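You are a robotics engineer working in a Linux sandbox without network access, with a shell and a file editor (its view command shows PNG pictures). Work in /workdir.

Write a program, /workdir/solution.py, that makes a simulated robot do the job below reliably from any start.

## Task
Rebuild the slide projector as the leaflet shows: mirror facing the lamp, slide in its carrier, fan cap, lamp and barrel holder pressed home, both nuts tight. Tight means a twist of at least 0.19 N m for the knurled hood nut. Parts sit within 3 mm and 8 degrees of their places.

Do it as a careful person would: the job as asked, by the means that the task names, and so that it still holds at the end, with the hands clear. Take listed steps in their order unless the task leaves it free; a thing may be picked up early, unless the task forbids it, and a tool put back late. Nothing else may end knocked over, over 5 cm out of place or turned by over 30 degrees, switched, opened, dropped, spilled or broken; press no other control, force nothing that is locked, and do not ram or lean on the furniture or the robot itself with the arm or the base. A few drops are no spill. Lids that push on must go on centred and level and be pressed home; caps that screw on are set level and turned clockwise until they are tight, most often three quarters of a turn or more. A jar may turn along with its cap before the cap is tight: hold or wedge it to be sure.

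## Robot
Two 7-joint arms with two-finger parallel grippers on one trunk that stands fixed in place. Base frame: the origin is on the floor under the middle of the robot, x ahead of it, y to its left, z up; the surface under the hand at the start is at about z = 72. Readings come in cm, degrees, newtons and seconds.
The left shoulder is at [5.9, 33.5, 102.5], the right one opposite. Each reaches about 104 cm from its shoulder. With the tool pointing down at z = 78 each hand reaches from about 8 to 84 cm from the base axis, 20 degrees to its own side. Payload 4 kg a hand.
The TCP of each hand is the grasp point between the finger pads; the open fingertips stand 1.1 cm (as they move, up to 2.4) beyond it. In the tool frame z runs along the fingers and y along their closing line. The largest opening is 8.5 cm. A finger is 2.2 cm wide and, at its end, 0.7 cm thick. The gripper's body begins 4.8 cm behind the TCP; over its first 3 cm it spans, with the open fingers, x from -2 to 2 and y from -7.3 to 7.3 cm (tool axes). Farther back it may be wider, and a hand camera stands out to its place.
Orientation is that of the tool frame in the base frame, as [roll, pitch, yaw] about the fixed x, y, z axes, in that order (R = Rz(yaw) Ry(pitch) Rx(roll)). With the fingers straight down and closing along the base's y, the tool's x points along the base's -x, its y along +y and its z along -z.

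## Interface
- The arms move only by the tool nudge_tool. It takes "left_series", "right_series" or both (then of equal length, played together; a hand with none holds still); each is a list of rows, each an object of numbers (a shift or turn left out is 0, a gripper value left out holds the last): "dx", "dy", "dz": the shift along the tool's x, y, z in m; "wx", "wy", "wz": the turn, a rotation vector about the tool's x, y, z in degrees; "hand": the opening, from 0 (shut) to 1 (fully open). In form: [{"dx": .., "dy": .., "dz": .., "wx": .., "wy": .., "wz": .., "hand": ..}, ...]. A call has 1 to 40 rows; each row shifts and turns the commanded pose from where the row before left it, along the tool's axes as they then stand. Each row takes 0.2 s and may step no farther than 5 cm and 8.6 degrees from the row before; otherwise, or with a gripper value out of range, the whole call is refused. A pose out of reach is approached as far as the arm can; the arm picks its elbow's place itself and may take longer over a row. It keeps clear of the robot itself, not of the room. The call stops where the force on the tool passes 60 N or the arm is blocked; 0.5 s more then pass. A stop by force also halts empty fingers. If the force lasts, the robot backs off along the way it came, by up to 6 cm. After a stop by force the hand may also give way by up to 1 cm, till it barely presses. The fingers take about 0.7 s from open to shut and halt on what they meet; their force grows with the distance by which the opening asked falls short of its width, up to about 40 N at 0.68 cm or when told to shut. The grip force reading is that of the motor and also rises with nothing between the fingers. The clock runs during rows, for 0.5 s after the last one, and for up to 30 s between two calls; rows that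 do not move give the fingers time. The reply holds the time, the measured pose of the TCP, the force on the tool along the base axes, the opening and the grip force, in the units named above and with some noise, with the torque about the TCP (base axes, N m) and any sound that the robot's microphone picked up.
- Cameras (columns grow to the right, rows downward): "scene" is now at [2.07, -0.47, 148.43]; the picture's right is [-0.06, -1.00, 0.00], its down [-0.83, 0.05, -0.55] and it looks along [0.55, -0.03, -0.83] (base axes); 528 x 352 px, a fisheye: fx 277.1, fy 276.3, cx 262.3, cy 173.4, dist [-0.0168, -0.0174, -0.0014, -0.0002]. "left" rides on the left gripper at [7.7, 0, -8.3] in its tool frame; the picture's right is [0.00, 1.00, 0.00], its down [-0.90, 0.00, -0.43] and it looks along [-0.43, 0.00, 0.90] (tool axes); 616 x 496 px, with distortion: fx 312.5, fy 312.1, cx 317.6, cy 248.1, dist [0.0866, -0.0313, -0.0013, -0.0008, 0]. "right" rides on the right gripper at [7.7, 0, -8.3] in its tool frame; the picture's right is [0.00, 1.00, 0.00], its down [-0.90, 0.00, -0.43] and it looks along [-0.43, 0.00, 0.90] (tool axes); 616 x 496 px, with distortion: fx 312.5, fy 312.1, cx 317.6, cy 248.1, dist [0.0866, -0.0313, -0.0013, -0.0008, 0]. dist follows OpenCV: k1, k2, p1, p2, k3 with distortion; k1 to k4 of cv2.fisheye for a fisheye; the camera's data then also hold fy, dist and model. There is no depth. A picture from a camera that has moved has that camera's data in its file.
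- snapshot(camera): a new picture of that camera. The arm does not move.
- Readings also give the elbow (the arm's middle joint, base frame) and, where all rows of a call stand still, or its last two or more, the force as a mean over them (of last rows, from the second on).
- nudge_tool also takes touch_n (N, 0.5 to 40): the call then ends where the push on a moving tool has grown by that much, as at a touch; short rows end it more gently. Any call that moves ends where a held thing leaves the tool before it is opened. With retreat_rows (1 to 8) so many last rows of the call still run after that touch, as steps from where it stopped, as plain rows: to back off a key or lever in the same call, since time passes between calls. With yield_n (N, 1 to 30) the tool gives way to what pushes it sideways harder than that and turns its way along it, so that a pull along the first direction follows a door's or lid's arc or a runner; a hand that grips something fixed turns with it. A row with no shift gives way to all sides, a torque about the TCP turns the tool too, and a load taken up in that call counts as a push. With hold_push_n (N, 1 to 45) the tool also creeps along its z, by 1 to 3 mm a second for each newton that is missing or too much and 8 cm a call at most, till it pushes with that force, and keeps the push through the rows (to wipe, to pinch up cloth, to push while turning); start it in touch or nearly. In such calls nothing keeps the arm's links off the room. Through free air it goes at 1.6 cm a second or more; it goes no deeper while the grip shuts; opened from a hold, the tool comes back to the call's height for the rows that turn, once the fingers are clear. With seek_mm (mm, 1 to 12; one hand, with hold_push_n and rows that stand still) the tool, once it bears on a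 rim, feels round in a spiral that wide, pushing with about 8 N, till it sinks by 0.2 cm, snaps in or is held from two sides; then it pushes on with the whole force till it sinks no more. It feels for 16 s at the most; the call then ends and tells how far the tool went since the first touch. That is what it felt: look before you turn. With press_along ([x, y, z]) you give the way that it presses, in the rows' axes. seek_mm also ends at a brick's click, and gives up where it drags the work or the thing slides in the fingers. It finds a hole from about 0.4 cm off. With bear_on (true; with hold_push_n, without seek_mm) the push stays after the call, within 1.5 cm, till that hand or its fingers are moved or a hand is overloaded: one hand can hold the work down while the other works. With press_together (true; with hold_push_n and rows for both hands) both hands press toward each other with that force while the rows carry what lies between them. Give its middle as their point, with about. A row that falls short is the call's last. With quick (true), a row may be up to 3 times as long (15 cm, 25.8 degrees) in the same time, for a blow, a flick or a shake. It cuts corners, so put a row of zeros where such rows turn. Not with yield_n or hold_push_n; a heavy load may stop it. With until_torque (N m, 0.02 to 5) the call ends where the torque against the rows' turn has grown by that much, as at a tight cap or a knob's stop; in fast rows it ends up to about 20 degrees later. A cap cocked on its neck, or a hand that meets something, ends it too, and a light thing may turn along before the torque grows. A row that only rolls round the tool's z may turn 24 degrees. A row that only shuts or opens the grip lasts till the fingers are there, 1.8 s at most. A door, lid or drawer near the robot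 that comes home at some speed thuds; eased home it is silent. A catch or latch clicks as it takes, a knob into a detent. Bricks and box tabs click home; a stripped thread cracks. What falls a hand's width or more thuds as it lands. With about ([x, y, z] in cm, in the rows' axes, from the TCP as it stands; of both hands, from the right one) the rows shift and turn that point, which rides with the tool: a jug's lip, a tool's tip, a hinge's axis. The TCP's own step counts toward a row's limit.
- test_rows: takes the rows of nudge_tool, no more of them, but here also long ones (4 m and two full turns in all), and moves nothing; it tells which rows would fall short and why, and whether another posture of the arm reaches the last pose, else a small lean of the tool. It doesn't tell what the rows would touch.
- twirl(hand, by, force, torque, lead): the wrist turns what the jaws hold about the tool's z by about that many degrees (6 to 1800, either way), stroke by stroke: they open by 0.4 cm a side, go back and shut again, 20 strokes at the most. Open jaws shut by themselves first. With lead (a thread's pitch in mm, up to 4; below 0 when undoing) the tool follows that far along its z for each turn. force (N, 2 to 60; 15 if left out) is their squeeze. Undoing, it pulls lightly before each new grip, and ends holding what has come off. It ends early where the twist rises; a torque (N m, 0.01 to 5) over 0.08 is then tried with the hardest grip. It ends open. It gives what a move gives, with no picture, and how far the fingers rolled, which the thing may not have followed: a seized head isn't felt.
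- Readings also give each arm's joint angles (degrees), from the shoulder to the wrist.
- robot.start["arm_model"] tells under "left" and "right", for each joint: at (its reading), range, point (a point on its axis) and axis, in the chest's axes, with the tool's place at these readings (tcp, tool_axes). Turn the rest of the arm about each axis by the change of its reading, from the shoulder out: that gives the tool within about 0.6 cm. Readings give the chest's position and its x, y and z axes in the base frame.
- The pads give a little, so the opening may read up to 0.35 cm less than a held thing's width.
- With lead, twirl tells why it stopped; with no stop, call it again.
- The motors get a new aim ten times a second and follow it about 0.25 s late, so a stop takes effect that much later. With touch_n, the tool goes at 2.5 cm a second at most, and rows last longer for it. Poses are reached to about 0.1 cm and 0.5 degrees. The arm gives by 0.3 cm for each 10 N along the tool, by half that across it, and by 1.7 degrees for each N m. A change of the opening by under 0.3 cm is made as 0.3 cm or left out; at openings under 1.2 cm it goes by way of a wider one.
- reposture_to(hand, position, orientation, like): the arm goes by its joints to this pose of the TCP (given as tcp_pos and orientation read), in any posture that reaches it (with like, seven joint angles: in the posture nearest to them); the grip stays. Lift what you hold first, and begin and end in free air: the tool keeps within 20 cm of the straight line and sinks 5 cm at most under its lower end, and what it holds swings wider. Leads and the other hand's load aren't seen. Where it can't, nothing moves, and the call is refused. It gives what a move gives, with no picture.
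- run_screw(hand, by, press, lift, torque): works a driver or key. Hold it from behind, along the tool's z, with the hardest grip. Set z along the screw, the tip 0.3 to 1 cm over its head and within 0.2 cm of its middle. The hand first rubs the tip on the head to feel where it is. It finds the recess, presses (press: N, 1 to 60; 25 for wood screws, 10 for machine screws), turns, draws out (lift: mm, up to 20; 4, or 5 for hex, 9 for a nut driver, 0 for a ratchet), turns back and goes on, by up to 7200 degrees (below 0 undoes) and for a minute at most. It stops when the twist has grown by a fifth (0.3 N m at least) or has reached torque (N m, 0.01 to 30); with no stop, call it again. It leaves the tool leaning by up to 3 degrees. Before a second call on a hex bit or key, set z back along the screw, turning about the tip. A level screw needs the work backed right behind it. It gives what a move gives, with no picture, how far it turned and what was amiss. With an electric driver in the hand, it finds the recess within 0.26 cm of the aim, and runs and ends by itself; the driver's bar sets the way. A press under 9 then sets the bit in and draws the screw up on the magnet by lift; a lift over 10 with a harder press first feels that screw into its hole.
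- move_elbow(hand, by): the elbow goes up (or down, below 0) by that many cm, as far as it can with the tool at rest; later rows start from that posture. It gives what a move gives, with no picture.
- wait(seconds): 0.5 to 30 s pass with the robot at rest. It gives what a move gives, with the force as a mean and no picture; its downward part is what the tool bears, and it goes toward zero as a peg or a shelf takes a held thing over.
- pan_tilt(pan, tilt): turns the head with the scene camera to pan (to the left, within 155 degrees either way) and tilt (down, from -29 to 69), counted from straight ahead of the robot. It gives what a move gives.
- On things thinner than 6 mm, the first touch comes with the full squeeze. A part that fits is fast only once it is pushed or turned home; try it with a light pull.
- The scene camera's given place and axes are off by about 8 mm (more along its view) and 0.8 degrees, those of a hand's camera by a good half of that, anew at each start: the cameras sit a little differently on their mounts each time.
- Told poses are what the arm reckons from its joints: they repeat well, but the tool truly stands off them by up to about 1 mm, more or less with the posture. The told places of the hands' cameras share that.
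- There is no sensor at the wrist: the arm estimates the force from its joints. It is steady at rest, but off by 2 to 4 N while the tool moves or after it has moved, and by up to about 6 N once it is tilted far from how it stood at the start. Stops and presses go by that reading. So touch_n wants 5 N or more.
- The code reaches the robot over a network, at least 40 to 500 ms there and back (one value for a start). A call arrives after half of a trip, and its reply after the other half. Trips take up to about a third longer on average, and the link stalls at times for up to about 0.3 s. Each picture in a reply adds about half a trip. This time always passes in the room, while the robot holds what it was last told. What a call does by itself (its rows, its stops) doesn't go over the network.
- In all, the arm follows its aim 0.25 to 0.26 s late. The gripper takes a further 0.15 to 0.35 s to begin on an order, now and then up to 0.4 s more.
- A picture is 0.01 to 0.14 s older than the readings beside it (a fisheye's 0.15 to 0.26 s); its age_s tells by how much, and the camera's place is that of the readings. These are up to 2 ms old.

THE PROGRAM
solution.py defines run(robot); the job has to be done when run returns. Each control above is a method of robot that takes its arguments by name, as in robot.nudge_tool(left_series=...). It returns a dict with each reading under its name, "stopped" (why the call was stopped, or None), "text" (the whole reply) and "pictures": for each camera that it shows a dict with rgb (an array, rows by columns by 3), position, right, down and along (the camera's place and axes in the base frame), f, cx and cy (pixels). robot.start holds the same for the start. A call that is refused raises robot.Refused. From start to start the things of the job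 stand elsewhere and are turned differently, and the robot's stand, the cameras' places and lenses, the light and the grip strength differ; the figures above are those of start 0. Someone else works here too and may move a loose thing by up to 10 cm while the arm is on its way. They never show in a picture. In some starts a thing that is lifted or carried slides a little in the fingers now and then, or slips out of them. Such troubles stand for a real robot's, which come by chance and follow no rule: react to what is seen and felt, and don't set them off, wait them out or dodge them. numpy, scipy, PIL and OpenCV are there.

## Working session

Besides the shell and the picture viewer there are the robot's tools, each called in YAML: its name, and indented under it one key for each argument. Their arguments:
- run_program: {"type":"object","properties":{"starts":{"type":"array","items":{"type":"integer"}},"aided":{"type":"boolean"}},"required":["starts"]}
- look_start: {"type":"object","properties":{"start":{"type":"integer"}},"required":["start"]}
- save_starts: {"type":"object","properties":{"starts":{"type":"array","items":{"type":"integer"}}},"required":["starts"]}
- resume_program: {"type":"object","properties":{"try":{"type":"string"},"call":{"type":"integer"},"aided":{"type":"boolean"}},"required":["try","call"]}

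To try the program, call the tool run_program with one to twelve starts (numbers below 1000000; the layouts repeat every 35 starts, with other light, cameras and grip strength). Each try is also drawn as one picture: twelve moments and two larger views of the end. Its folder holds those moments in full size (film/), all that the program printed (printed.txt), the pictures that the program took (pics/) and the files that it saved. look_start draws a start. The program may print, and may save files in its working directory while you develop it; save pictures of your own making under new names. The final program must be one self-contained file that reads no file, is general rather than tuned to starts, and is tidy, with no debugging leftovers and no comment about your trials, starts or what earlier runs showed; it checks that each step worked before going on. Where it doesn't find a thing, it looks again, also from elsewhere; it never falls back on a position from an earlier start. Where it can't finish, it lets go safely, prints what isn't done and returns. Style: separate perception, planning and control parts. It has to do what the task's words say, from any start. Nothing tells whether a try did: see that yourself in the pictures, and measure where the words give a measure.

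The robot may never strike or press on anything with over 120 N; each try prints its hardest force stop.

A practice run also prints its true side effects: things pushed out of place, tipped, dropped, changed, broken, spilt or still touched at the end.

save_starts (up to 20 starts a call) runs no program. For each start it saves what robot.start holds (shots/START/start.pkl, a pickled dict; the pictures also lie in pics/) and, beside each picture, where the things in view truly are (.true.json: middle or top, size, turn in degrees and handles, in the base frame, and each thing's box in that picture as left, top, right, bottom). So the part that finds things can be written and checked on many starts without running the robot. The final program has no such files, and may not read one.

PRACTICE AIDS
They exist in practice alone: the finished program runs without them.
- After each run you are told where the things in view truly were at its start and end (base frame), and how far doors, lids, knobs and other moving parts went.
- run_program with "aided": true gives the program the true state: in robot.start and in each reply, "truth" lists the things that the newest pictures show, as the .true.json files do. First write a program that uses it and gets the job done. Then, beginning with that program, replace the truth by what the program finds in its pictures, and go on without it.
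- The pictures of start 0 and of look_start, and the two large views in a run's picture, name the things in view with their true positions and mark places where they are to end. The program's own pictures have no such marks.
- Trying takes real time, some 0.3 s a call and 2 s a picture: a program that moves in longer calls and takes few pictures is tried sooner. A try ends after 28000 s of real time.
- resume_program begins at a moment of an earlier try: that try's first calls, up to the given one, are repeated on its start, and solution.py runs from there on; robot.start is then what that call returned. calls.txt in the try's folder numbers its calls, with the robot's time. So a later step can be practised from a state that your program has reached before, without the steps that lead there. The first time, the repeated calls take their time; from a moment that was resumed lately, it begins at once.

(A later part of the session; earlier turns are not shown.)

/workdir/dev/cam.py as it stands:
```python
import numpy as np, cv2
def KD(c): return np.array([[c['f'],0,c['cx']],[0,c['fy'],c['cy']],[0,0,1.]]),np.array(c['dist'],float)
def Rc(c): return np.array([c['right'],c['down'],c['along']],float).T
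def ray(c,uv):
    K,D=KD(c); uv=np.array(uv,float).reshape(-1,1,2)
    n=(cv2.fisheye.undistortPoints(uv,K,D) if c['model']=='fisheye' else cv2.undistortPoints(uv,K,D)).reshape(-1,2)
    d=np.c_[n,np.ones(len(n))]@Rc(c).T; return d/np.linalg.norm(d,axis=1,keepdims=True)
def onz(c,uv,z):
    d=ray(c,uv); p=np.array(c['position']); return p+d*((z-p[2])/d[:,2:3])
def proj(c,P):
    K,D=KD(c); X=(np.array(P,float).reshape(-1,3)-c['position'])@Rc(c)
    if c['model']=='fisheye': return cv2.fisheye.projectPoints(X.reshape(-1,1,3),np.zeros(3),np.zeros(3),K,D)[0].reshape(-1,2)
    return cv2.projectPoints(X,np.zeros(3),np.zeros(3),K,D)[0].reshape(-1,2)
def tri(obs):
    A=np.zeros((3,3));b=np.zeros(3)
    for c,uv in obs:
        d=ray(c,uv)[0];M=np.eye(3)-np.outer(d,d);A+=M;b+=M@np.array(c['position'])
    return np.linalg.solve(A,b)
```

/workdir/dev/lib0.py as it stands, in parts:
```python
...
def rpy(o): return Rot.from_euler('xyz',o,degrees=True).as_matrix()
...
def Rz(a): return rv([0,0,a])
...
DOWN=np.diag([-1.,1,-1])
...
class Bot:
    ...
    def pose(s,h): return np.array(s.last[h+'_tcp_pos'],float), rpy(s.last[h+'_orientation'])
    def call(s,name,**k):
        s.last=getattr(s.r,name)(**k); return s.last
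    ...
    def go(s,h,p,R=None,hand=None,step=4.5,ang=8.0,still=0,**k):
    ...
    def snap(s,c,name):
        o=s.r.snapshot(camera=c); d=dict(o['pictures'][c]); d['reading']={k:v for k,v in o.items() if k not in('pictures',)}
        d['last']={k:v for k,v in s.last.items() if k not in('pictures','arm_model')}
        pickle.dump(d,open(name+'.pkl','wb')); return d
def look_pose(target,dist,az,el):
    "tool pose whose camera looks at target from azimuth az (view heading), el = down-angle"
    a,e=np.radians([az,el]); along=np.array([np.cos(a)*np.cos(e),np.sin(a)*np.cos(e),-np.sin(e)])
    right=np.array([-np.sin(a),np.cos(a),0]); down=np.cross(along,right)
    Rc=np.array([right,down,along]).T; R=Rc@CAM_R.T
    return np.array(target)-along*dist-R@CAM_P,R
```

View /workdir/dev/m.png

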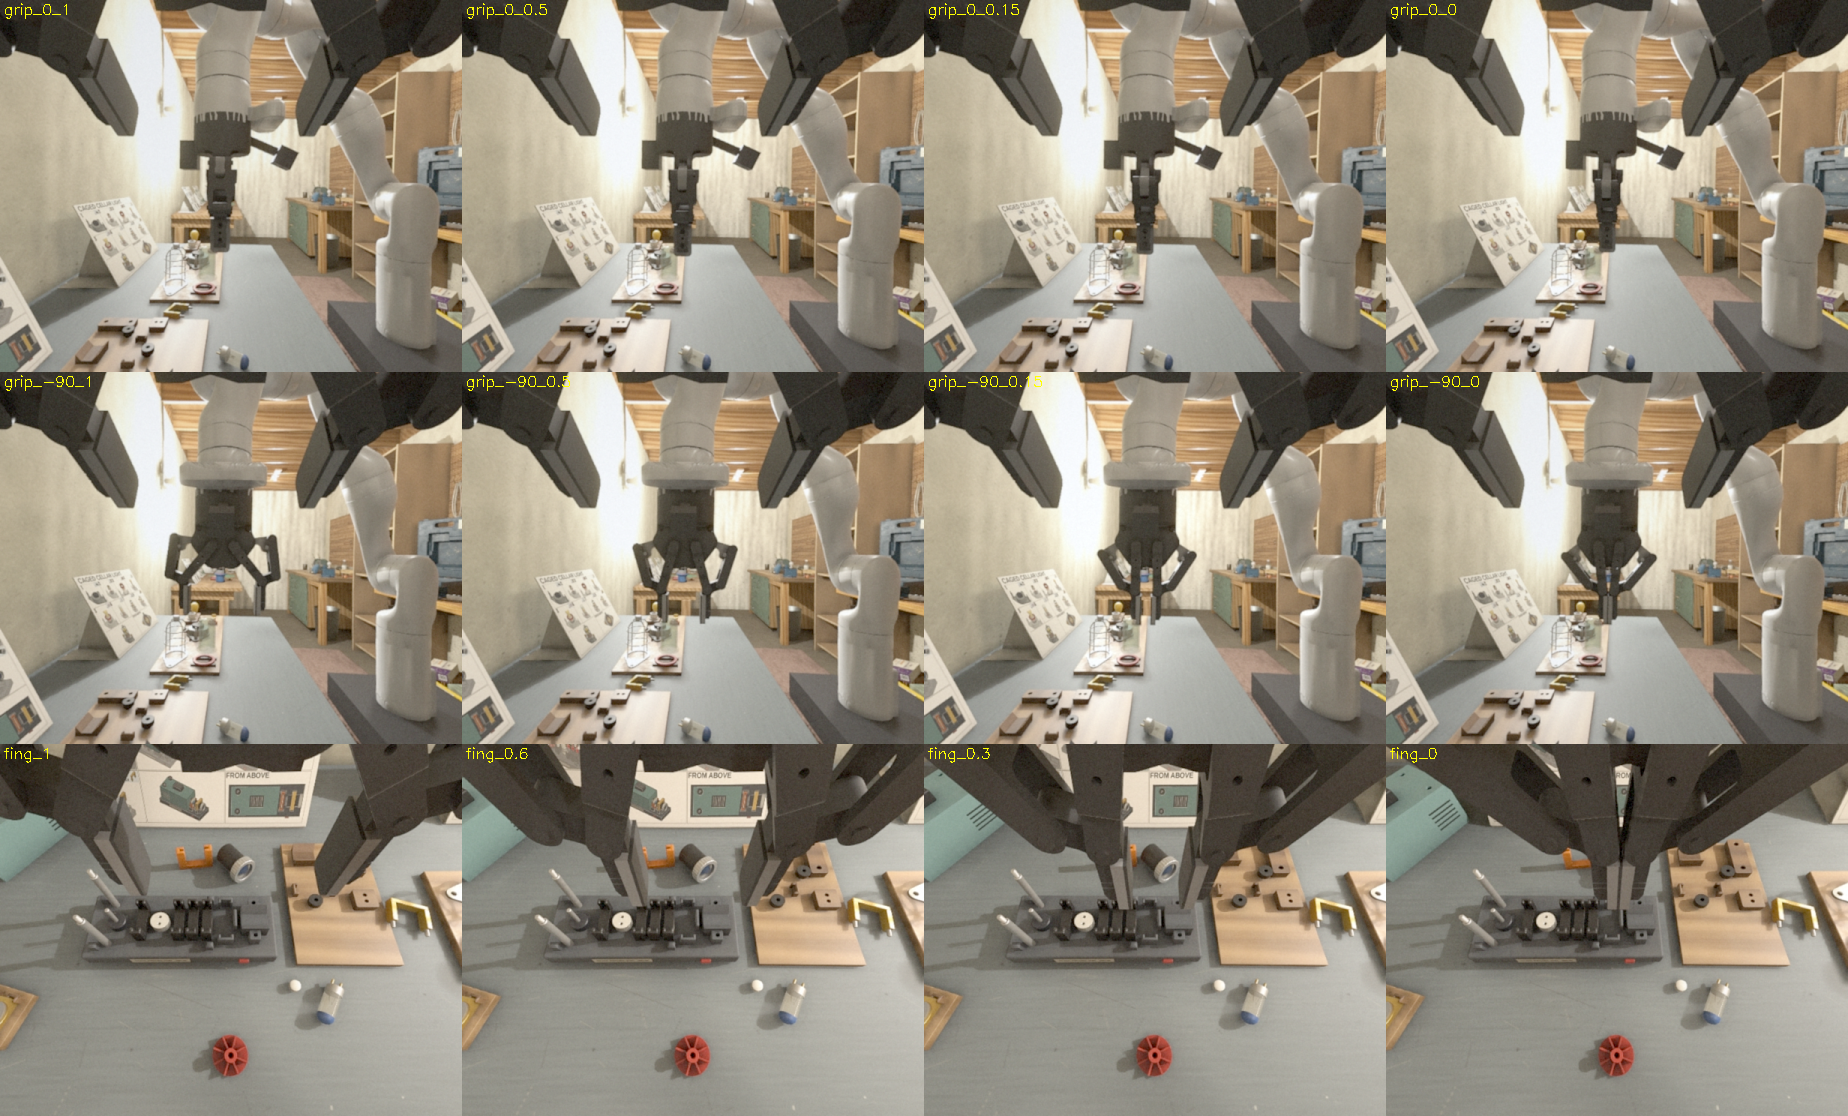

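```bash
cd /workdir/dev; cat > ortho.py <<'E'
import pickle,numpy as np,cv2
from cam import *
def ortho(c,O,U,V,ur,vr,s=30,grid=1,gamma=.6,lab=2):
    u=np.arange(ur[0],ur[1],1/s);v=np.arange(vr[0],vr[1],1/s);uu,vv=np.meshgrid(u,v)
    P=np.array(O,float)+uu[...,None]*np.array(U,float)+vv[...,None]*np.array(V,float)
    m=proj(c,P).reshape(len(v),len(u),2).astype(np.float32)
    im=cv2.remap(c['rgb'][...,::-1].copy(),m[...,0],m[...,1],cv2.INTER_CUBIC)
    im=(255*(im/255.)**gamma).astype(np.uint8); g=im.copy()
    if grid:
        for a in np.arange(np.ceil(ur[0]),ur[1],grid):
            x=int(round((a-ur[0])*s)); cv2.line(g,(x,0),(x,len(v)),(0,255,255) if a%5 else (0,0,255),1)
            if a%lab==0: cv2.putText(im,'%g'%a,(x+2,12),0,.4,(0,255,0),1);cv2.putText(g,'%g'%a,(x+2,12),0,.4,(0,255,0),1)
        for a in np.arange(np.ceil(vr[0]),vr[1],grid):
            y=int(round((a-vr[0])*s)); cv2.line(g,(0,y),(len(u),y),(0,255,255) if a%5 else (0,0,255),1)
            if a%lab==0: cv2.putText(im,'%g'%a,(2,y-2),0,.4,(0,255,0),1);cv2.putText(g,'%g'%a,(2,y-2),0,.4,(0,255,0),1)
    return cv2.addWeighted(im,.75,g,.25,0)
E
python3 - <<'E'
from ortho import *
from lib0 import rpy
ims=[]
for n,ax,ur in (('0_0.15',0,(-8,12)),('-90_1',1,(-9,9)),('-90_0.15',1,(-9,9))):
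    c=pickle.load(open(f'../runs/006_start0/grip_{n}.pkl','rb'));R=rpy(c['last']['right_orientation'])
    ims.append(ortho(c,c['last']['right_tcp_pos'],R[:,ax],R[:,2],ur,(-24,4),32))
cv2.imwrite('m.png',np.hstack(ims))
E
```

```text
(no output)
```

View /workdir/dev/m.png

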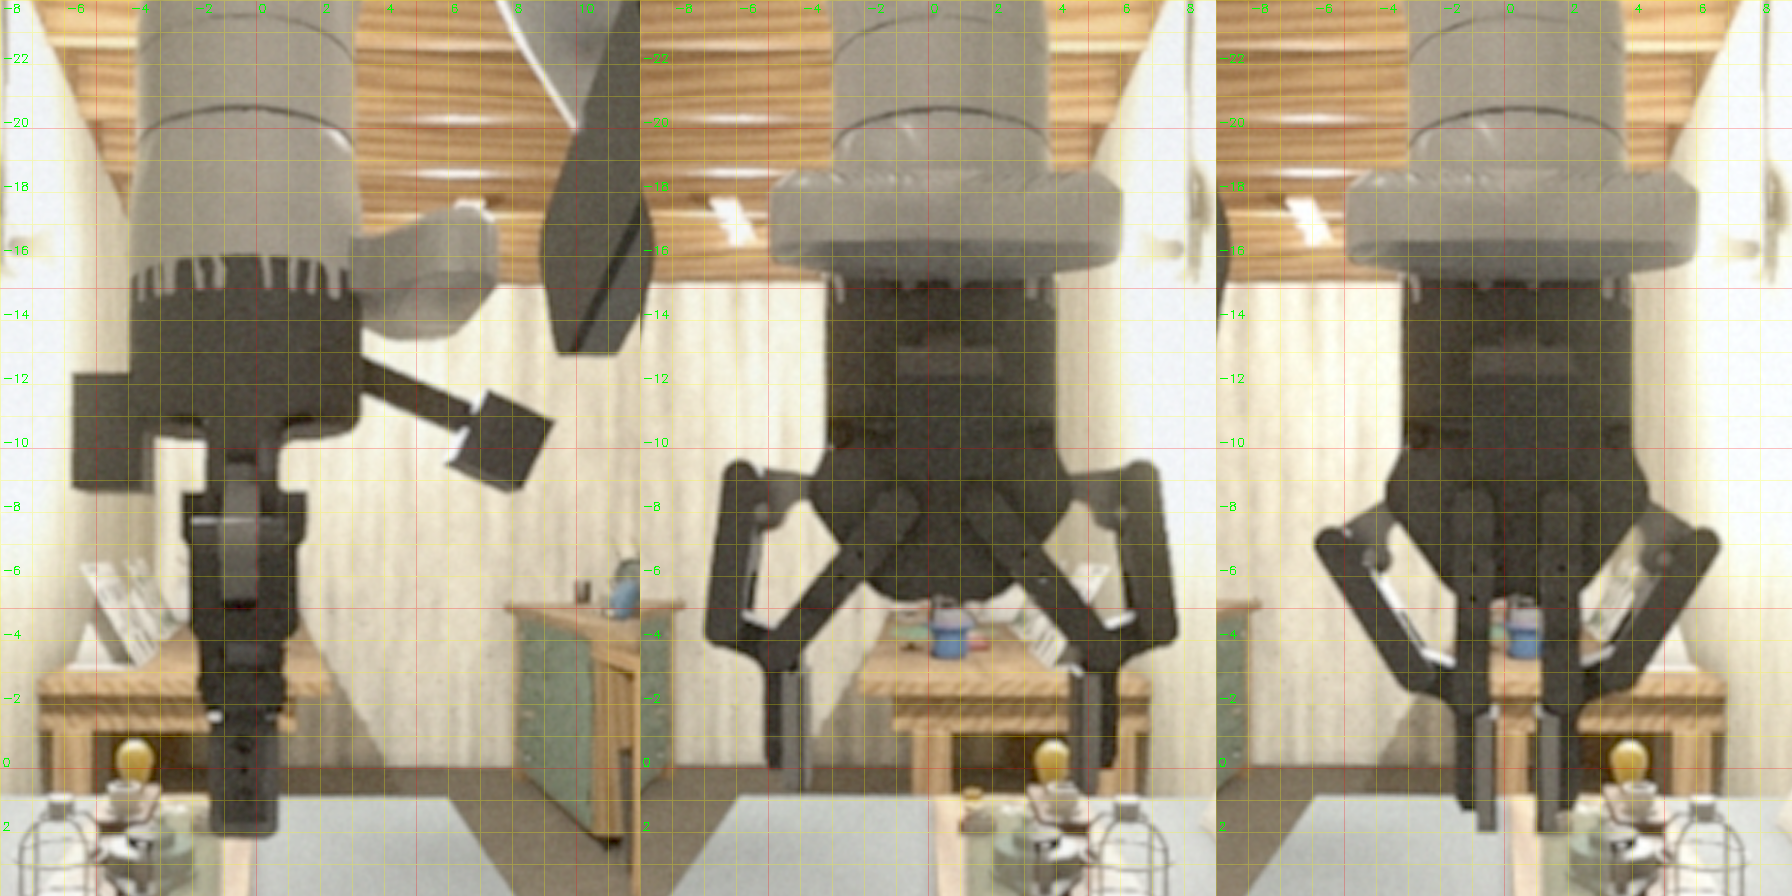

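```bash
cd /workdir
cd dev; cat > ba0.py <<'E'
import sys,glob,pickle,numpy as np,cv2
from cam import *
from scipy.optimize import least_squares
from scipy.spatial.transform import Rotation as Rot
fs=sorted(glob.glob('../runs/005_start0/leaf*.pkl')+glob.glob('../runs/005_start0/base*.pkl')+glob.glob('../runs/005_start0/part*.pkl')+glob.glob('../runs/004_start0/leaf*.pkl'))
C=[pickle.load(open(f,'rb')) for f in fs]
S=cv2.SIFT_create(1500,contrastThreshold=0.02); m=np.zeros((496,616),np.uint8); m[:290]=255; m[:440,200:410]=255
F=[S.detectAndCompute(cv2.cvtColor(c['rgb'],cv2.COLOR_RGB2GRAY),m) for c in C]
obs=[]
for i in range(len(C)):
  for j in range(i):
    M=[a for a,b in cv2.BFMatcher().knnMatch(F[i][1],F[j][1],k=2) if a.distance<.7*b.distance]
    if len(M)<12: continue
    M=[M[k] for k in np.random.permutation(len(M))[:40]]
    obs.append((i,j,np.array([F[i][0][a.queryIdx].pt for a in M])-.25,np.array([F[j][0][a.trainIdx].pt for a in M])-.25))
print(len(obs),sum(len(o[2]) for o in obs))
def fix(c,x):
    c=dict(c);R=Rc(c);c['position']=c['position']+R@x[:3];R=R@Rot.from_rotvec(x[3:6],degrees=True).as_matrix();c['right'],c['down'],c['along']=R.T
    if len(x)>6: c['f']*=1+x[6];c['fy']*=1+x[6];c['cx']+=x[7];c['cy']+=x[8]
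    return c
def res(x):
    D=[fix(c,x) for c in C];r=[]
    for i,j,a,b in obs:
        u,v=ray(D[i],a),ray(D[j],b);t=D[j]['position']-D[i]['position']
        r.append(312*(np.cross(u,v)@t)/np.sqrt((np.cross(u,t)**2).sum(1)+(np.cross(v,t)**2).sum(1)))
    return np.concatenate(r)
for n in (6,9):
    s=least_squares(res,np.zeros(n),loss='cauchy',f_scale=.7,x_scale='jac');print(s.x.round(4),np.median(abs(res(np.zeros(n)))),np.median(abs(s.fun)))
E
python3 ba0.py
```

```text
604 18679
[ 0.4558  0.4316 -0.2645  0.1451 -0.0158 -0.0362] 1.4515957514866142 0.8967309101436952
[ 4.522e-01  4.089e-01 -2.529e-01  2.455e-01 -8.490e-02 -3.340e-02
 -6.000e-04 -4.866e-01 -8.228e-01] 1.4515957514866142 0.8949404371453685
```

```bash
cd /workdir; cat > dev/e1.py <<'E'
def run(robot):
    b=Bot(robot); h='right'
    aim=[*b.pose(h)]
    def mv(p,R=None,step=4.5,still=0,tag='',**k):
        R=aim[1] if R is None else R; p=np.array(p,float)
        rows=b.rows(aim[0],aim[1],p,R,step)+[{}]*still
        for i in range(0,len(rows),40): o=b.call('nudge_tool',right_series=rows[i:i+40],**k)
        aim[:]=p,R; pr(tag)
    def pr(tag):
        p1,R1=b.pose(h); print(tag,np.round(p1-aim[0],2),np.round(Rot.from_matrix(R1@aim[1].T).as_rotvec(degrees=True),1),b.last[h+'_contact_force'])
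    def w(s=.5): b.call('wait',seconds=s); pr('   wait')
    rng=np.random.default_rng(0)
    for i in range(5):
        p=np.array([54,-5,92])+rng.uniform(-5,5,3)*[1,2,0]
        mv(p,Rz(rng.uniform(-60,30))@DOWN,still=2,tag='far'); w()
        mv(p-[0,0,2],step=.7,tag='down2'); w()
        mv(p-[0,0,2.5],step=.25,still=2,tag='down.5')
        mv(p-[0,0,3],step=.1,still=2,tag='down.5 slow')
    def shot(t,d,az,el,name):
        p,R=look_pose(t,d,az,el); R=Rot.from_matrix(R).as_matrix(); mv(p,R,still=3,tag=name); b.call('wait',seconds=.8); b.snap('right',name)
    for k,a in enumerate([([54.5,-13,75],17,0,88),([54.5,-8,75],17,0,88),([54.5,-3,75],17,0,88),([54.5,2,78],20,0,88),([54.5,8,78],20,0,88),([54.3,-3,76],30,0,75),
        ([54.3,5,80],19,0,35),([54.3,-4,77],17,0,35),([54.3,-12,77],17,0,35),
        ([54.3,-10,76],19,40,45),([54.3,-1,77],19,40,55),([54.3,-10,76],19,-60,50),([54.3,0,78],21,-45,50),([54.3,-5,78],24,-90,70),([54.3,-5,78],24,-135,75),([54.3,-8,77],21,-180,75),([54.3,0,78],24,-180,75),([54.3,-5,78],24,-90,70)]):
        shot(*a,f'base_{k}')
    mv([55,-20,100],DOWN)
    for k,a in enumerate([([62,-29,74],20,0,85),([62,-28,76],19,0,45),([62,-28,76],19,-60,55),([57,-39,73],15,0,85),([57,-39,74],16,30,50),([57,-39,74],16,-50,50),([44,-23,73],15,0,85),([44,-23,74],15,40,50),([44,-23,74],15,-60,50),([44,-23,74],15,-150,65),([44,-23,74],15,-60,65),
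        ([37,-10,74],15,0,85),([38,-10,75],16,-40,50),([40,-10,76],17,30,45)]):
        shot(*a,f'part_{k}')
    mv([55,-10,95],DOWN)
    for k,a in enumerate([([68,-8,75],18,0,80),([68,-8,77],17,0,40),([68,-8,76],17,40,55),([68,-8,76],17,-40,50)]):
        shot(*a,f'far_{k}')
    mv([50,-30,104],DOWN)
    for k,(t,d,az,el) in enumerate([([43,26,77],18,0,88),([43,26,77],19,-50,50),([43,26,77],19,50,50),([43,26,77],19,-17,40),([43,26,77],19,72,60),([75,29,80],22,0,62),([75,29,79],26,-30,40),([75,29,79],26,40,40),([75,29,79],24,0,40)]):
        p,R=look_pose(t,d,az,el)
        b.go('left',p,R,still=3); b.call('wait',seconds=.8); b.snap('left',f'left_{k}')
E
cat dev/lib0.py dev/e1.py > solution.py
```

```text
(no output)
```

run_program:
  starts: [0]
  aided: true

```text
start 0: the program ran to its end; ended at 246 s after 168 calls; force stops 0; side effects: none; picture: runs/007_start0/film.png
truly, at the start (base frame, cm): lamp mirror middle [43.8, 28.8, 75.7], turned -107.0 degrees; brass-framed lens middle [41.1, 19.9, 75.7], turned -107.0 degrees; green heat filter middle [44.7, 31.7, 75.7], turned -107.0 degrees; steel-framed lens middle [42.0, 22.8, 75.7], turned -107.0 degrees; fan wheel middle [36.1, -10.6, 73.2], turned -65.0 degrees; slide carrier middle [68.8, -4.4, 74.3], turned -172.0 degrees; colour slide middle [42.9, 25.8, 75.7], turned -107.0 degrees; lens barrel middle [67.8, -11.8, 74.2], turned -144.0 degrees; lamp hood middle [75.1, 28.9, 76.9], turned 149.0 degrees; fan cap middle [45.2, -20.4, 72.6], turned -110.0 degrees; projector lamp middle [43.0, -25.0, 73.2], turned 151.0 degrees; barrel holder middle [56.6, -40.2, 73.3], turned -90.0 degrees; knurled hood nut middle [65.5, -30.9, 73.7], turned 98.0 degrees; knurled hood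 nut middle [59.4, -25.4, 73.7], turned -86.0 degrees; projector base middle [54.3, -3.3, 77.9], turned -90.0 degrees; lens rack middle [42.9, 25.8, 73.3], turned -107.0 degrees
truly, at the end (base frame, cm): lamp mirror middle [43.8, 28.8, 75.7], turned -107.0 degrees; brass-framed lens middle [41.1, 19.9, 75.7], turned -107.0 degrees; green heat filter middle [44.7, 31.7, 75.7], turned -107.0 degrees; steel-framed lens middle [42.0, 22.8, 75.7], turned -107.0 degrees; fan wheel middle [36.1, -10.6, 73.2], turned -65.0 degrees; slide carrier middle [68.8, -4.4, 74.3], turned -172.0 degrees; colour slide middle [42.9, 25.8, 75.7], turned -107.0 degrees; lens barrel middle [67.8, -11.8, 74.2], turned -144.0 degrees; lamp hood middle [75.1, 28.9, 76.9], turned 149.0 degrees; fan cap middle [45.2, -20.4, 72.6], turned -110.0 degrees; projector lamp middle [43.0, -25.0, 73.2], turned 151.0 degrees; barrel holder middle [56.6, -40.2, 73.3], turned -90.0 degrees; knurled hood nut middle [65.5, -30.9, 73.7], turned 98.0 degrees; knurled hood nut middle [59.4, -25.4, 73.7], turned -86.0 degrees; lock cover screw middle [60.2, 41.0, 73.8], turned -90.0 degrees; lock lever middle [49.0, 42.3, 74.1], turned -90.0 degrees
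.31 -6.03 -1.25] [ 0.3 -0.4 -0.1] [-0.2, -0.4, 0.0]
part_4 [-0.25 -6.02 -1.22] [ 0.3 -0.3  0. ] [0.7, 0.1, -0.6]
part_5 [-0.27 -5.94 -1.26] [-0.  -0.4 -0.1] [1.4, -0.6, 0.3]
part_6 [-0.23 -5.99 -1.3 ] [-0.1 -0.7 -0.3] [0.2, -1.3, -0.5]
part_7 [-0.26 -5.91 -1.31] [ 0.1 -0.3 -0. ] [1.4, 0.1, -0.9]
part_8 [-0.24 -5.87 -1.34] [ 0.  -0.3 -0.3] [0.8, -0.7, -0.6]
part_9 [-0.24 -5.92 -1.3 ] [-0.3 -0.3 -0.4] [0.7, -0.4, -0.4]
part_10 [-0.26 -5.94 -1.33] [-0.  -0.5 -0.4] [0.1, -0.9, -0.3]
part_11 [-0.21 -5.88 -1.36] [-0.1 -0.3 -0.2] [0.3, -1.6, 0.3]
part_12 [-0.26 -5.95 -1.38] [-0.  -0.5 -0.2] [2.0, -1.4, -0.7]
part_13 [-0.25 -5.93 -1.31] [ 0.2 -0.4 -0.3] [-0.2, -0.9, -0.7]
 [-0.36 -6.04 -1.26] [-0.2  0.  -0.4] [1.2, 0.0, -0.7]
far_0 [-1.18 -6.15 -0.54] [ 0.2 -1.5 -0.2] [0.4, 0.8, 0.1]
far_1 [-1.23 -6.17 -0.68] [ 0.2 -1.4 -0.1] [2.0, 0.0, -0.3]
far_2 [-1.23 -6.17 -0.64] [ 0.4 -1.3 -0.2] [-0.1, -1.1, 0.3]
far_3 [-1.26 -6.14 -0.67] [ 0.  -1.3 -0.1] [1.8, 0.9, -0.3]
 [-1.78 -6.14 -1.06] [ 0.2 -1.5 -0.1] [1.9, -1.0, -0.9]
go left [46.13 26.   84.31] err [-0.04  0.04 -0.02] [-0.   -0.06  0.  ] F [-0.9, 1.2, 1.3] gap 8.51 None t 206.6 q [-8.3, 47.0, -27.5, 86.2, 14.3, 74.4, 157.9] []
go left [41.28 28.05 85.45] err [ 0.01 -0.07 -0.01] [ 0.05  0.17 -0.02] F [-4.6, 0.4, 0.8] gap 8.51 None t 211.0 q [-50.1, 39.9, -70.3, 127.5, 53.1, 35.9, 175.2] []
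go left [41.28 23.95 85.45] err [ 0.02 -0.05  0.02] [-0.02 -0.11 -0.03] F [-3.3, 1.3, -0.9] gap 8.51 None t 216.4 q [3.9, 25.7, -29.3, 122.4, 43.4, 40.8, 64.5] []
go left [39.08 27.2  84.86] err [ 0.    0.07 -0.01] [0.01 0.04 0.  ] F [-4.6, 2.1, -0.2] gap 8.51 None t 222.1 q [-44.2, 33.3, -68.1, 145.1, 102.7, 29.6, 86.7] []
go left [42.64 24.89 85.79] err [-0.05 -0.07 -0.01] [-0.11  0.14  0.11] F [-2.8, 0.0, 0.9] gap 8.51 None t 227.3 q [-22.5, 37.3, -56.6, 114.6, 45.1, 53.5, 48.6] []
go left [72.73 29.   91.48] err [-0.    0.02  0.08] [ 0.2  -0.16  0.01] F [-3.3, 1.4, -0.5] gap 8.51 None t 232.1 q [-13.6, 67.5, -71.7, 42.1, 63.1, 92.7, 153.9] []
go left [66.8  33.73 91.36] err [ 0.04  0.03 -0.04] [ 0.04  0.26 -0.14] F [-3.5, 0.8, -1.4] gap 8.51 None t 235.9 q [-45.1, 65.7, -85.7, 86.9, 69.9, 63.5, 168.7] []
go left [67.75 22.92 91.36] err [-0.01  0.01  0.07] [-0.04 -0.37 -0.03] F [-3.8, 1.3, -1.4] gap 8.51 None t 240.5 q [-4.7, 49.6, -48.2, 76.9, 63.7, 69.7, 84.6] []
go left [67.07 29.   90.08] err [ 0.01 -0.06 -0.03] [-0.    0.04  0.2 ] F [-4.1, 1.2, -0.5] gap 8.51 None t 244.3 q [-29.1, 49.8, -61.3, 92.2, 68.4, 50.7, 125.1] []
```

```bash
cd /workdir; r=$(ls -d runs/*|tail -1); echo $r; head -50 $r/printed.txt | cut -c1-100; sed -i "s#^fs=.*#fs=sorted(glob.glob('../$r/base*.pkl')+glob.glob('../$r/part*.pkl')+glob.glob('../$r/far*.pkl'))#" dev/ba0.py; cd dev; python3 ba0.py
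```

```text
runs/007_start0
far [-0.02  0.07 -0.03] [ 0.  -0.  -0.2] [1.1, -0.9, 0.0]
   wait [-0.02  0.06 -0.02] [ 0.  -0.  -0.2] [1.1, -0.8, 0.1]
down2 [ 0.   -0.01  0.02] [ 0.  -0.  -0.2] [-0.3, -0.9, 0.3]
   wait [-0.01  0.    0.02] [ 0.  -0.  -0.2] [-0.2, -0.8, 0.4]
down.5 [0.01 0.01 0.04] [ 0.  -0.  -0.2] [-0.8, -1.3, 1.1]
down.5 slow [-0.02  0.04  0.02] [ 0.  -0.  -0.2] [-1.4, -0.4, 0.9]
far [-0.06 -0.01  0.  ] [ 0.1  0.2 -0.1] [1.1, -0.4, -0.8]
   wait [-0.06 -0.02  0.01] [ 0.1  0.2 -0.1] [1.0, -0.3, -0.8]
down2 [ 0.01  0.01 -0.08] [ 0.1  0.2 -0.2] [-0.4, -0.5, 0.0]
   wait [-0.03  0.01 -0.01] [ 0.1  0.2 -0.1] [0.1, -0.5, 0.2]
down.5 [-0.    0.03 -0.05] [ 0.1  0.2 -0.1] [0.5, -1.9, 0.4]
down.5 slow [-0.04  0.05 -0.03] [ 0.1  0.2 -0.1] [1.2, -1.0, -0.5]
far [ 0.03 -0.   -0.1 ] [ 0. -0. -0.] [-0.3, -1.7, -0.9]
   wait [ 0.03 -0.   -0.11] [ 0.  -0.   0.1] [-0.3, -1.8, -1.0]
down2 [-0.05 -0.06 -0.11] [ 0. -0. -0.] [-0.1, -0.7, 0.6]
   wait [-0.06 -0.03 -0.03] [ 0.  -0.   0.1] [-0.2, -0.6, 0.6]
down.5 [-0.04 -0.04 -0.13] [ 0.  -0.   0.1] [0.8, -0.1, 0.4]
down.5 slow [-0.05 -0.03 -0.11] [ 0.  -0.   0.1] [0.5, 0.1, 0.5]
far [-0.05 -0.03 -0.1 ] [ 0.1 -0.2 -0.2] [0.1, 0.2, -1.4]
   wait [-0.04 -0.01 -0.12] [ 0.  -0.1 -0.2] [0.2, 0.1, -1.3]
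down2 [-0.01  0.01 -0.12] [ 0.  -0.1 -0.2] [-0.2, 0.4, 0.5]
   wait [ 0.01  0.03 -0.04] [ 0.1 -0.2 -0.2] [-0.2, 0.4, 0.5]
down.5 [ 0.02  0.03 -0.07] [ 0.  -0.1 -0.2] [-0.6, -0.8, 1.3]
down.5 slow [-0.    0.03 -0.1 ] [ 0.  -0.1 -0.2] [0.5, -1.1, -0.8]
far [-0.02  0.   -0.1 ] [-0.  -0.1 -0.3] [0.7, 0.2, -0.8]
   wait [-0.03 -0.01 -0.11] [-0.  -0.1 -0.3] [0.7, 0.1, -0.7]
down2 [-0.   -0.04 -0.12] [-0.1  0.  -0. ] [0.9, -0.9, 0.1]
   wait [ 0.01 -0.04 -0.08] [-0.1  0.  -0. ] [0.8, -0.8, 0.1]
down.5 [-0.01 -0.02 -0.13] [-0.1  0.  -0. ] [1.2, -1.5, -0.1]
down.5 slow [ 0.02  0.01 -0.07] [-0.1  0.  -0. ] [1.3, -0.8, 0.3]
base_0 [-0.09  0.   -0.1 ] [ 0.   0.1 -0.1] [0.1, 0.2, -1.1]
base_1 [-0.05 -0.05 -0.13] [ 0.   0.1 -0.1] [0.1, -0.7, -0.5]
base_2 [-0.03 -0.02 -0.11] [ 0.   0.1 -0.1] [0.7, -0.8, 0.3]
base_3 [ 0.02 -0.87 -1.06] [ 0.   0.  -0.1] [-0.7, -0.3, -0.1]
base_4 [-0.2  -5.97 -1.21] [-0.  -0.5 -0.2] [-0.8, -1.9, -1.5]
base_5 [-0.31 -5.99 -1.22] [ 0.2 -0.4 -0. ] [1.1, -1.2, -2.2]
base_6 [-0.23 -6.01 -1.24] [ 0.3 -0.5 -0.3] [1.8, -0.6, 0.9]
base_7 [-0.23 -6.01 -1.28] [ 0.2 -0.5 -0.2] [0.6, -0.6, 0.3]
base_8 [-0.2  -5.92 -1.27] [ 0.3 -0.5 -0.2] [1.8, 0.3, 0.3]
base_9 [-0.19 -6.   -1.31] [ 0.3 -0.2 -0.1] [0.7, 0.0, -0.4]
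base_10 [-0.23 -6.02 -1.3 ] [ 0.1 -0.4 -0.1] [-0.7, -0.9, -0.6]
base_11 [-0.22 -5.97 -1.28] [ 0.  -0.2  0.1] [1.4, 0.7, 0.8]
base_12 [-0.24 -5.98 -1.26] [ 0.1 -0.3 -0. ] [1.2, -1.5, 0.0]
base_13 [-0.25 -5.97 -1.26] [ 0.2 -0.2  0.3] [-0.1, -1.6, -1.4]
base_14 [-0.23 -5.98 -1.27] [ 0.1 -0.1  0.1] [0.1, -0.9, -0.1]
base_15 [-0.22 -5.98 -1.23] [ 0.3 -0.4 -0. ] [0.5, -0.1, -0.2]
base_16 [-0.3  -6.   -1.23] [ 0.3 -0.4 -0. ] [1.6, -2.5, -0.8]
base_17 [-0.23 -6.01 -1.16] [ 0.2 -0.2  0.1] [0.7, -0.3, -1.3]
 [-0.34 -6.07 -1.26] [ 0.2 -0.4  0.1] [0.5, -0.7, 0.2]
part_0 [-0.25 -5.99 -1.24] [ 0.2 -0.2  0. ] [-0.2, 0.6, -1.1]
306 7077
[ 0.5086  0.4523 -0.2944  0.2338 -0.0693 -0.0275] 11.022278437617636 9.24069474885839
[ 0.5014  0.4552 -0.3745  0.1562 -0.0981 -0.0267  0.0047 -0.273   0.5031] 11.022278437617636 9.184109472613493
```

```bash
cd /workdir/dev; cat >> ortho.py <<'E'
from scipy.spatial.transform import Rotation as Rot
def fix(c,x):
    c=dict(c);R=Rc(c);c['position']=c['position']+R@np.array(x[:3]);R=R@Rot.from_rotvec(x[3:6],degrees=True).as_matrix();c['right'],c['down'],c['along']=R.T
    return c
XR=[0.5086,0.4523,-0.2944,0.2338,-0.0693,-0.0275]
def L(n,run='007',x=XR): return fix(pickle.load(open(f'/workdir/runs/{run}_start0/{n}.pkl','rb')),x)
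E
python3 - <<'E'
from ortho import *
O=np.array([54.5,-3.25,72])
a=ortho(L('base_7'),O,[0,-1,0],[0,0,-1],(-16,16),(-12.5,1),56,gamma=.45,lab=1)
b=ortho(L('base_1'),O+[0,0,5.1],[0,-1,0],[-1,0,0],(-16,16),(-6.5,6.5),56,gamma=.45,lab=1)
cv2.imwrite('m.png',np.vstack([a,b]))
for i in range(18): print(i,(L(f'base_{i}')['position']-O).round(1))
E
```

```text
0 [-0.3 -9.2 20.2]
1 [-0.2 -4.3 20.2]
2 [-0.2  0.7 20.2]
3 [-0.3  4.9 25.2]
4 [-0.6  5.8 25.1]
5 [-8.  -5.2 32.2]
6 [-16.    2.8  18.2]
7 [-14.4  -6.2  14. ]
8 [-14.4 -14.2  14. ]
9 [-11.  -20.9  16.6]
10 [ -9.1 -10.3  19.8]
11 [-6.1 -2.  17.8]
12 [-9.6  7.  21.4]
13 [-0.1  0.1 27.8]
14 [ 4.  -3.9 28.4]
15 [  4.5 -11.3  24.5]
16 [ 5.2 -3.3 28.4]
17 [-0.   0.1 27.9]
```

View /workdir/dev/m.png

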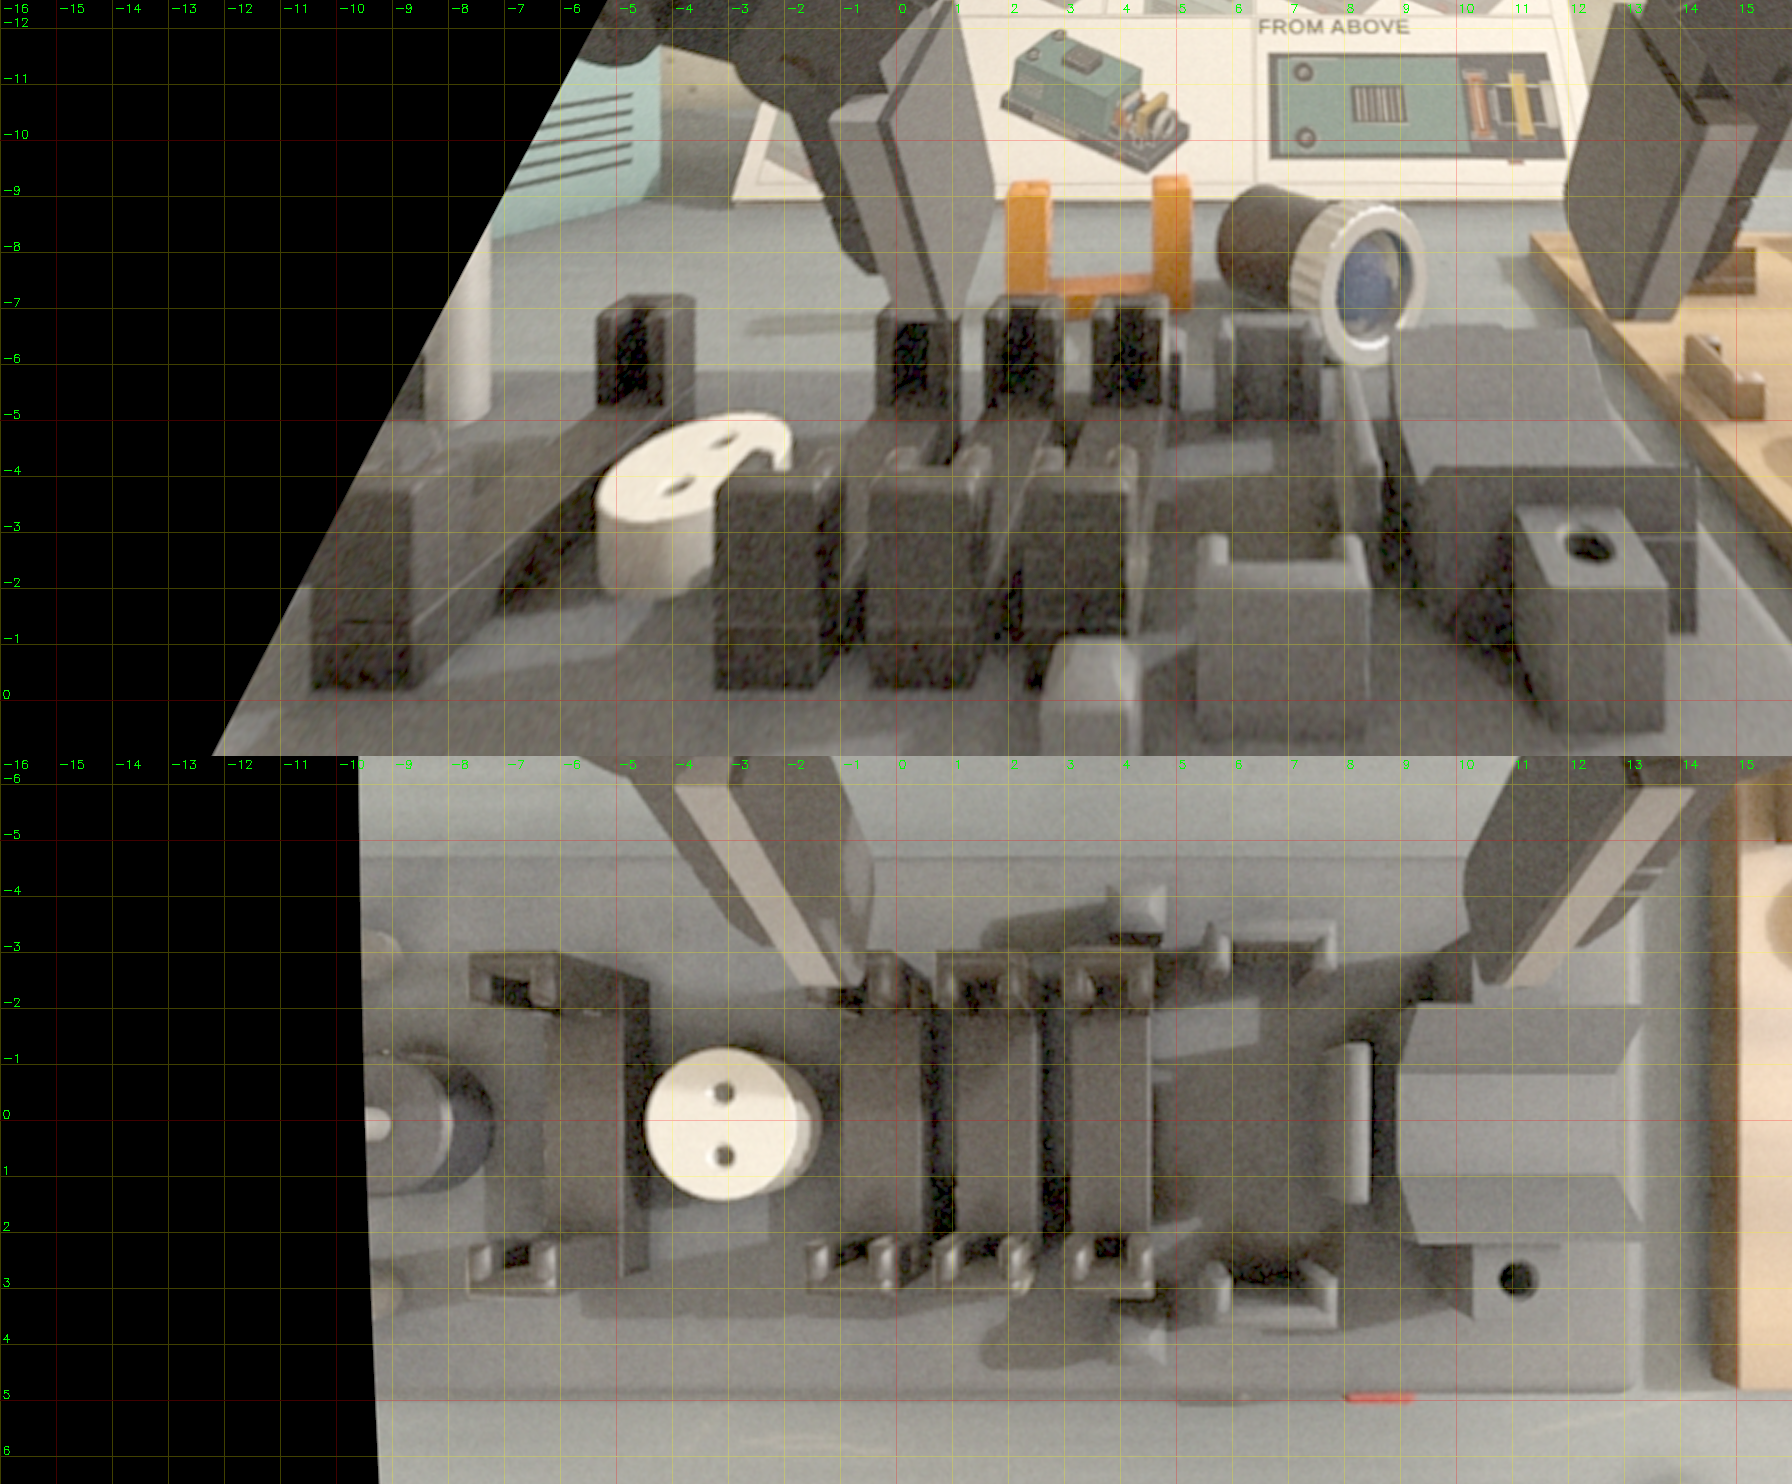

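```bash
cd /workdir/dev; python3 - <<'E'
from ortho import *
O=np.array([54.5,-3.25,72])
a=ortho(L('base_6'),O,[0,-1,0],[0,0,-1],(-17,0),(-14,4),52,gamma=.45,lab=1)
b=ortho(L('base_6'),O+[-3.3,0,0],[0,-1,0],[0,0,-1],(-17,0),(-14,4),52,gamma=.45,lab=1)
c=ortho(L('base_4'),O+[0,0,2.6],[0,-1,0],[-1,0,0],(-18,16),(-6.5,6.5),52,gamma=.45,lab=1)
cv2.imwrite('m.png',np.vstack([np.hstack([a,b]),c]))
E
```

```text
(no output)
```

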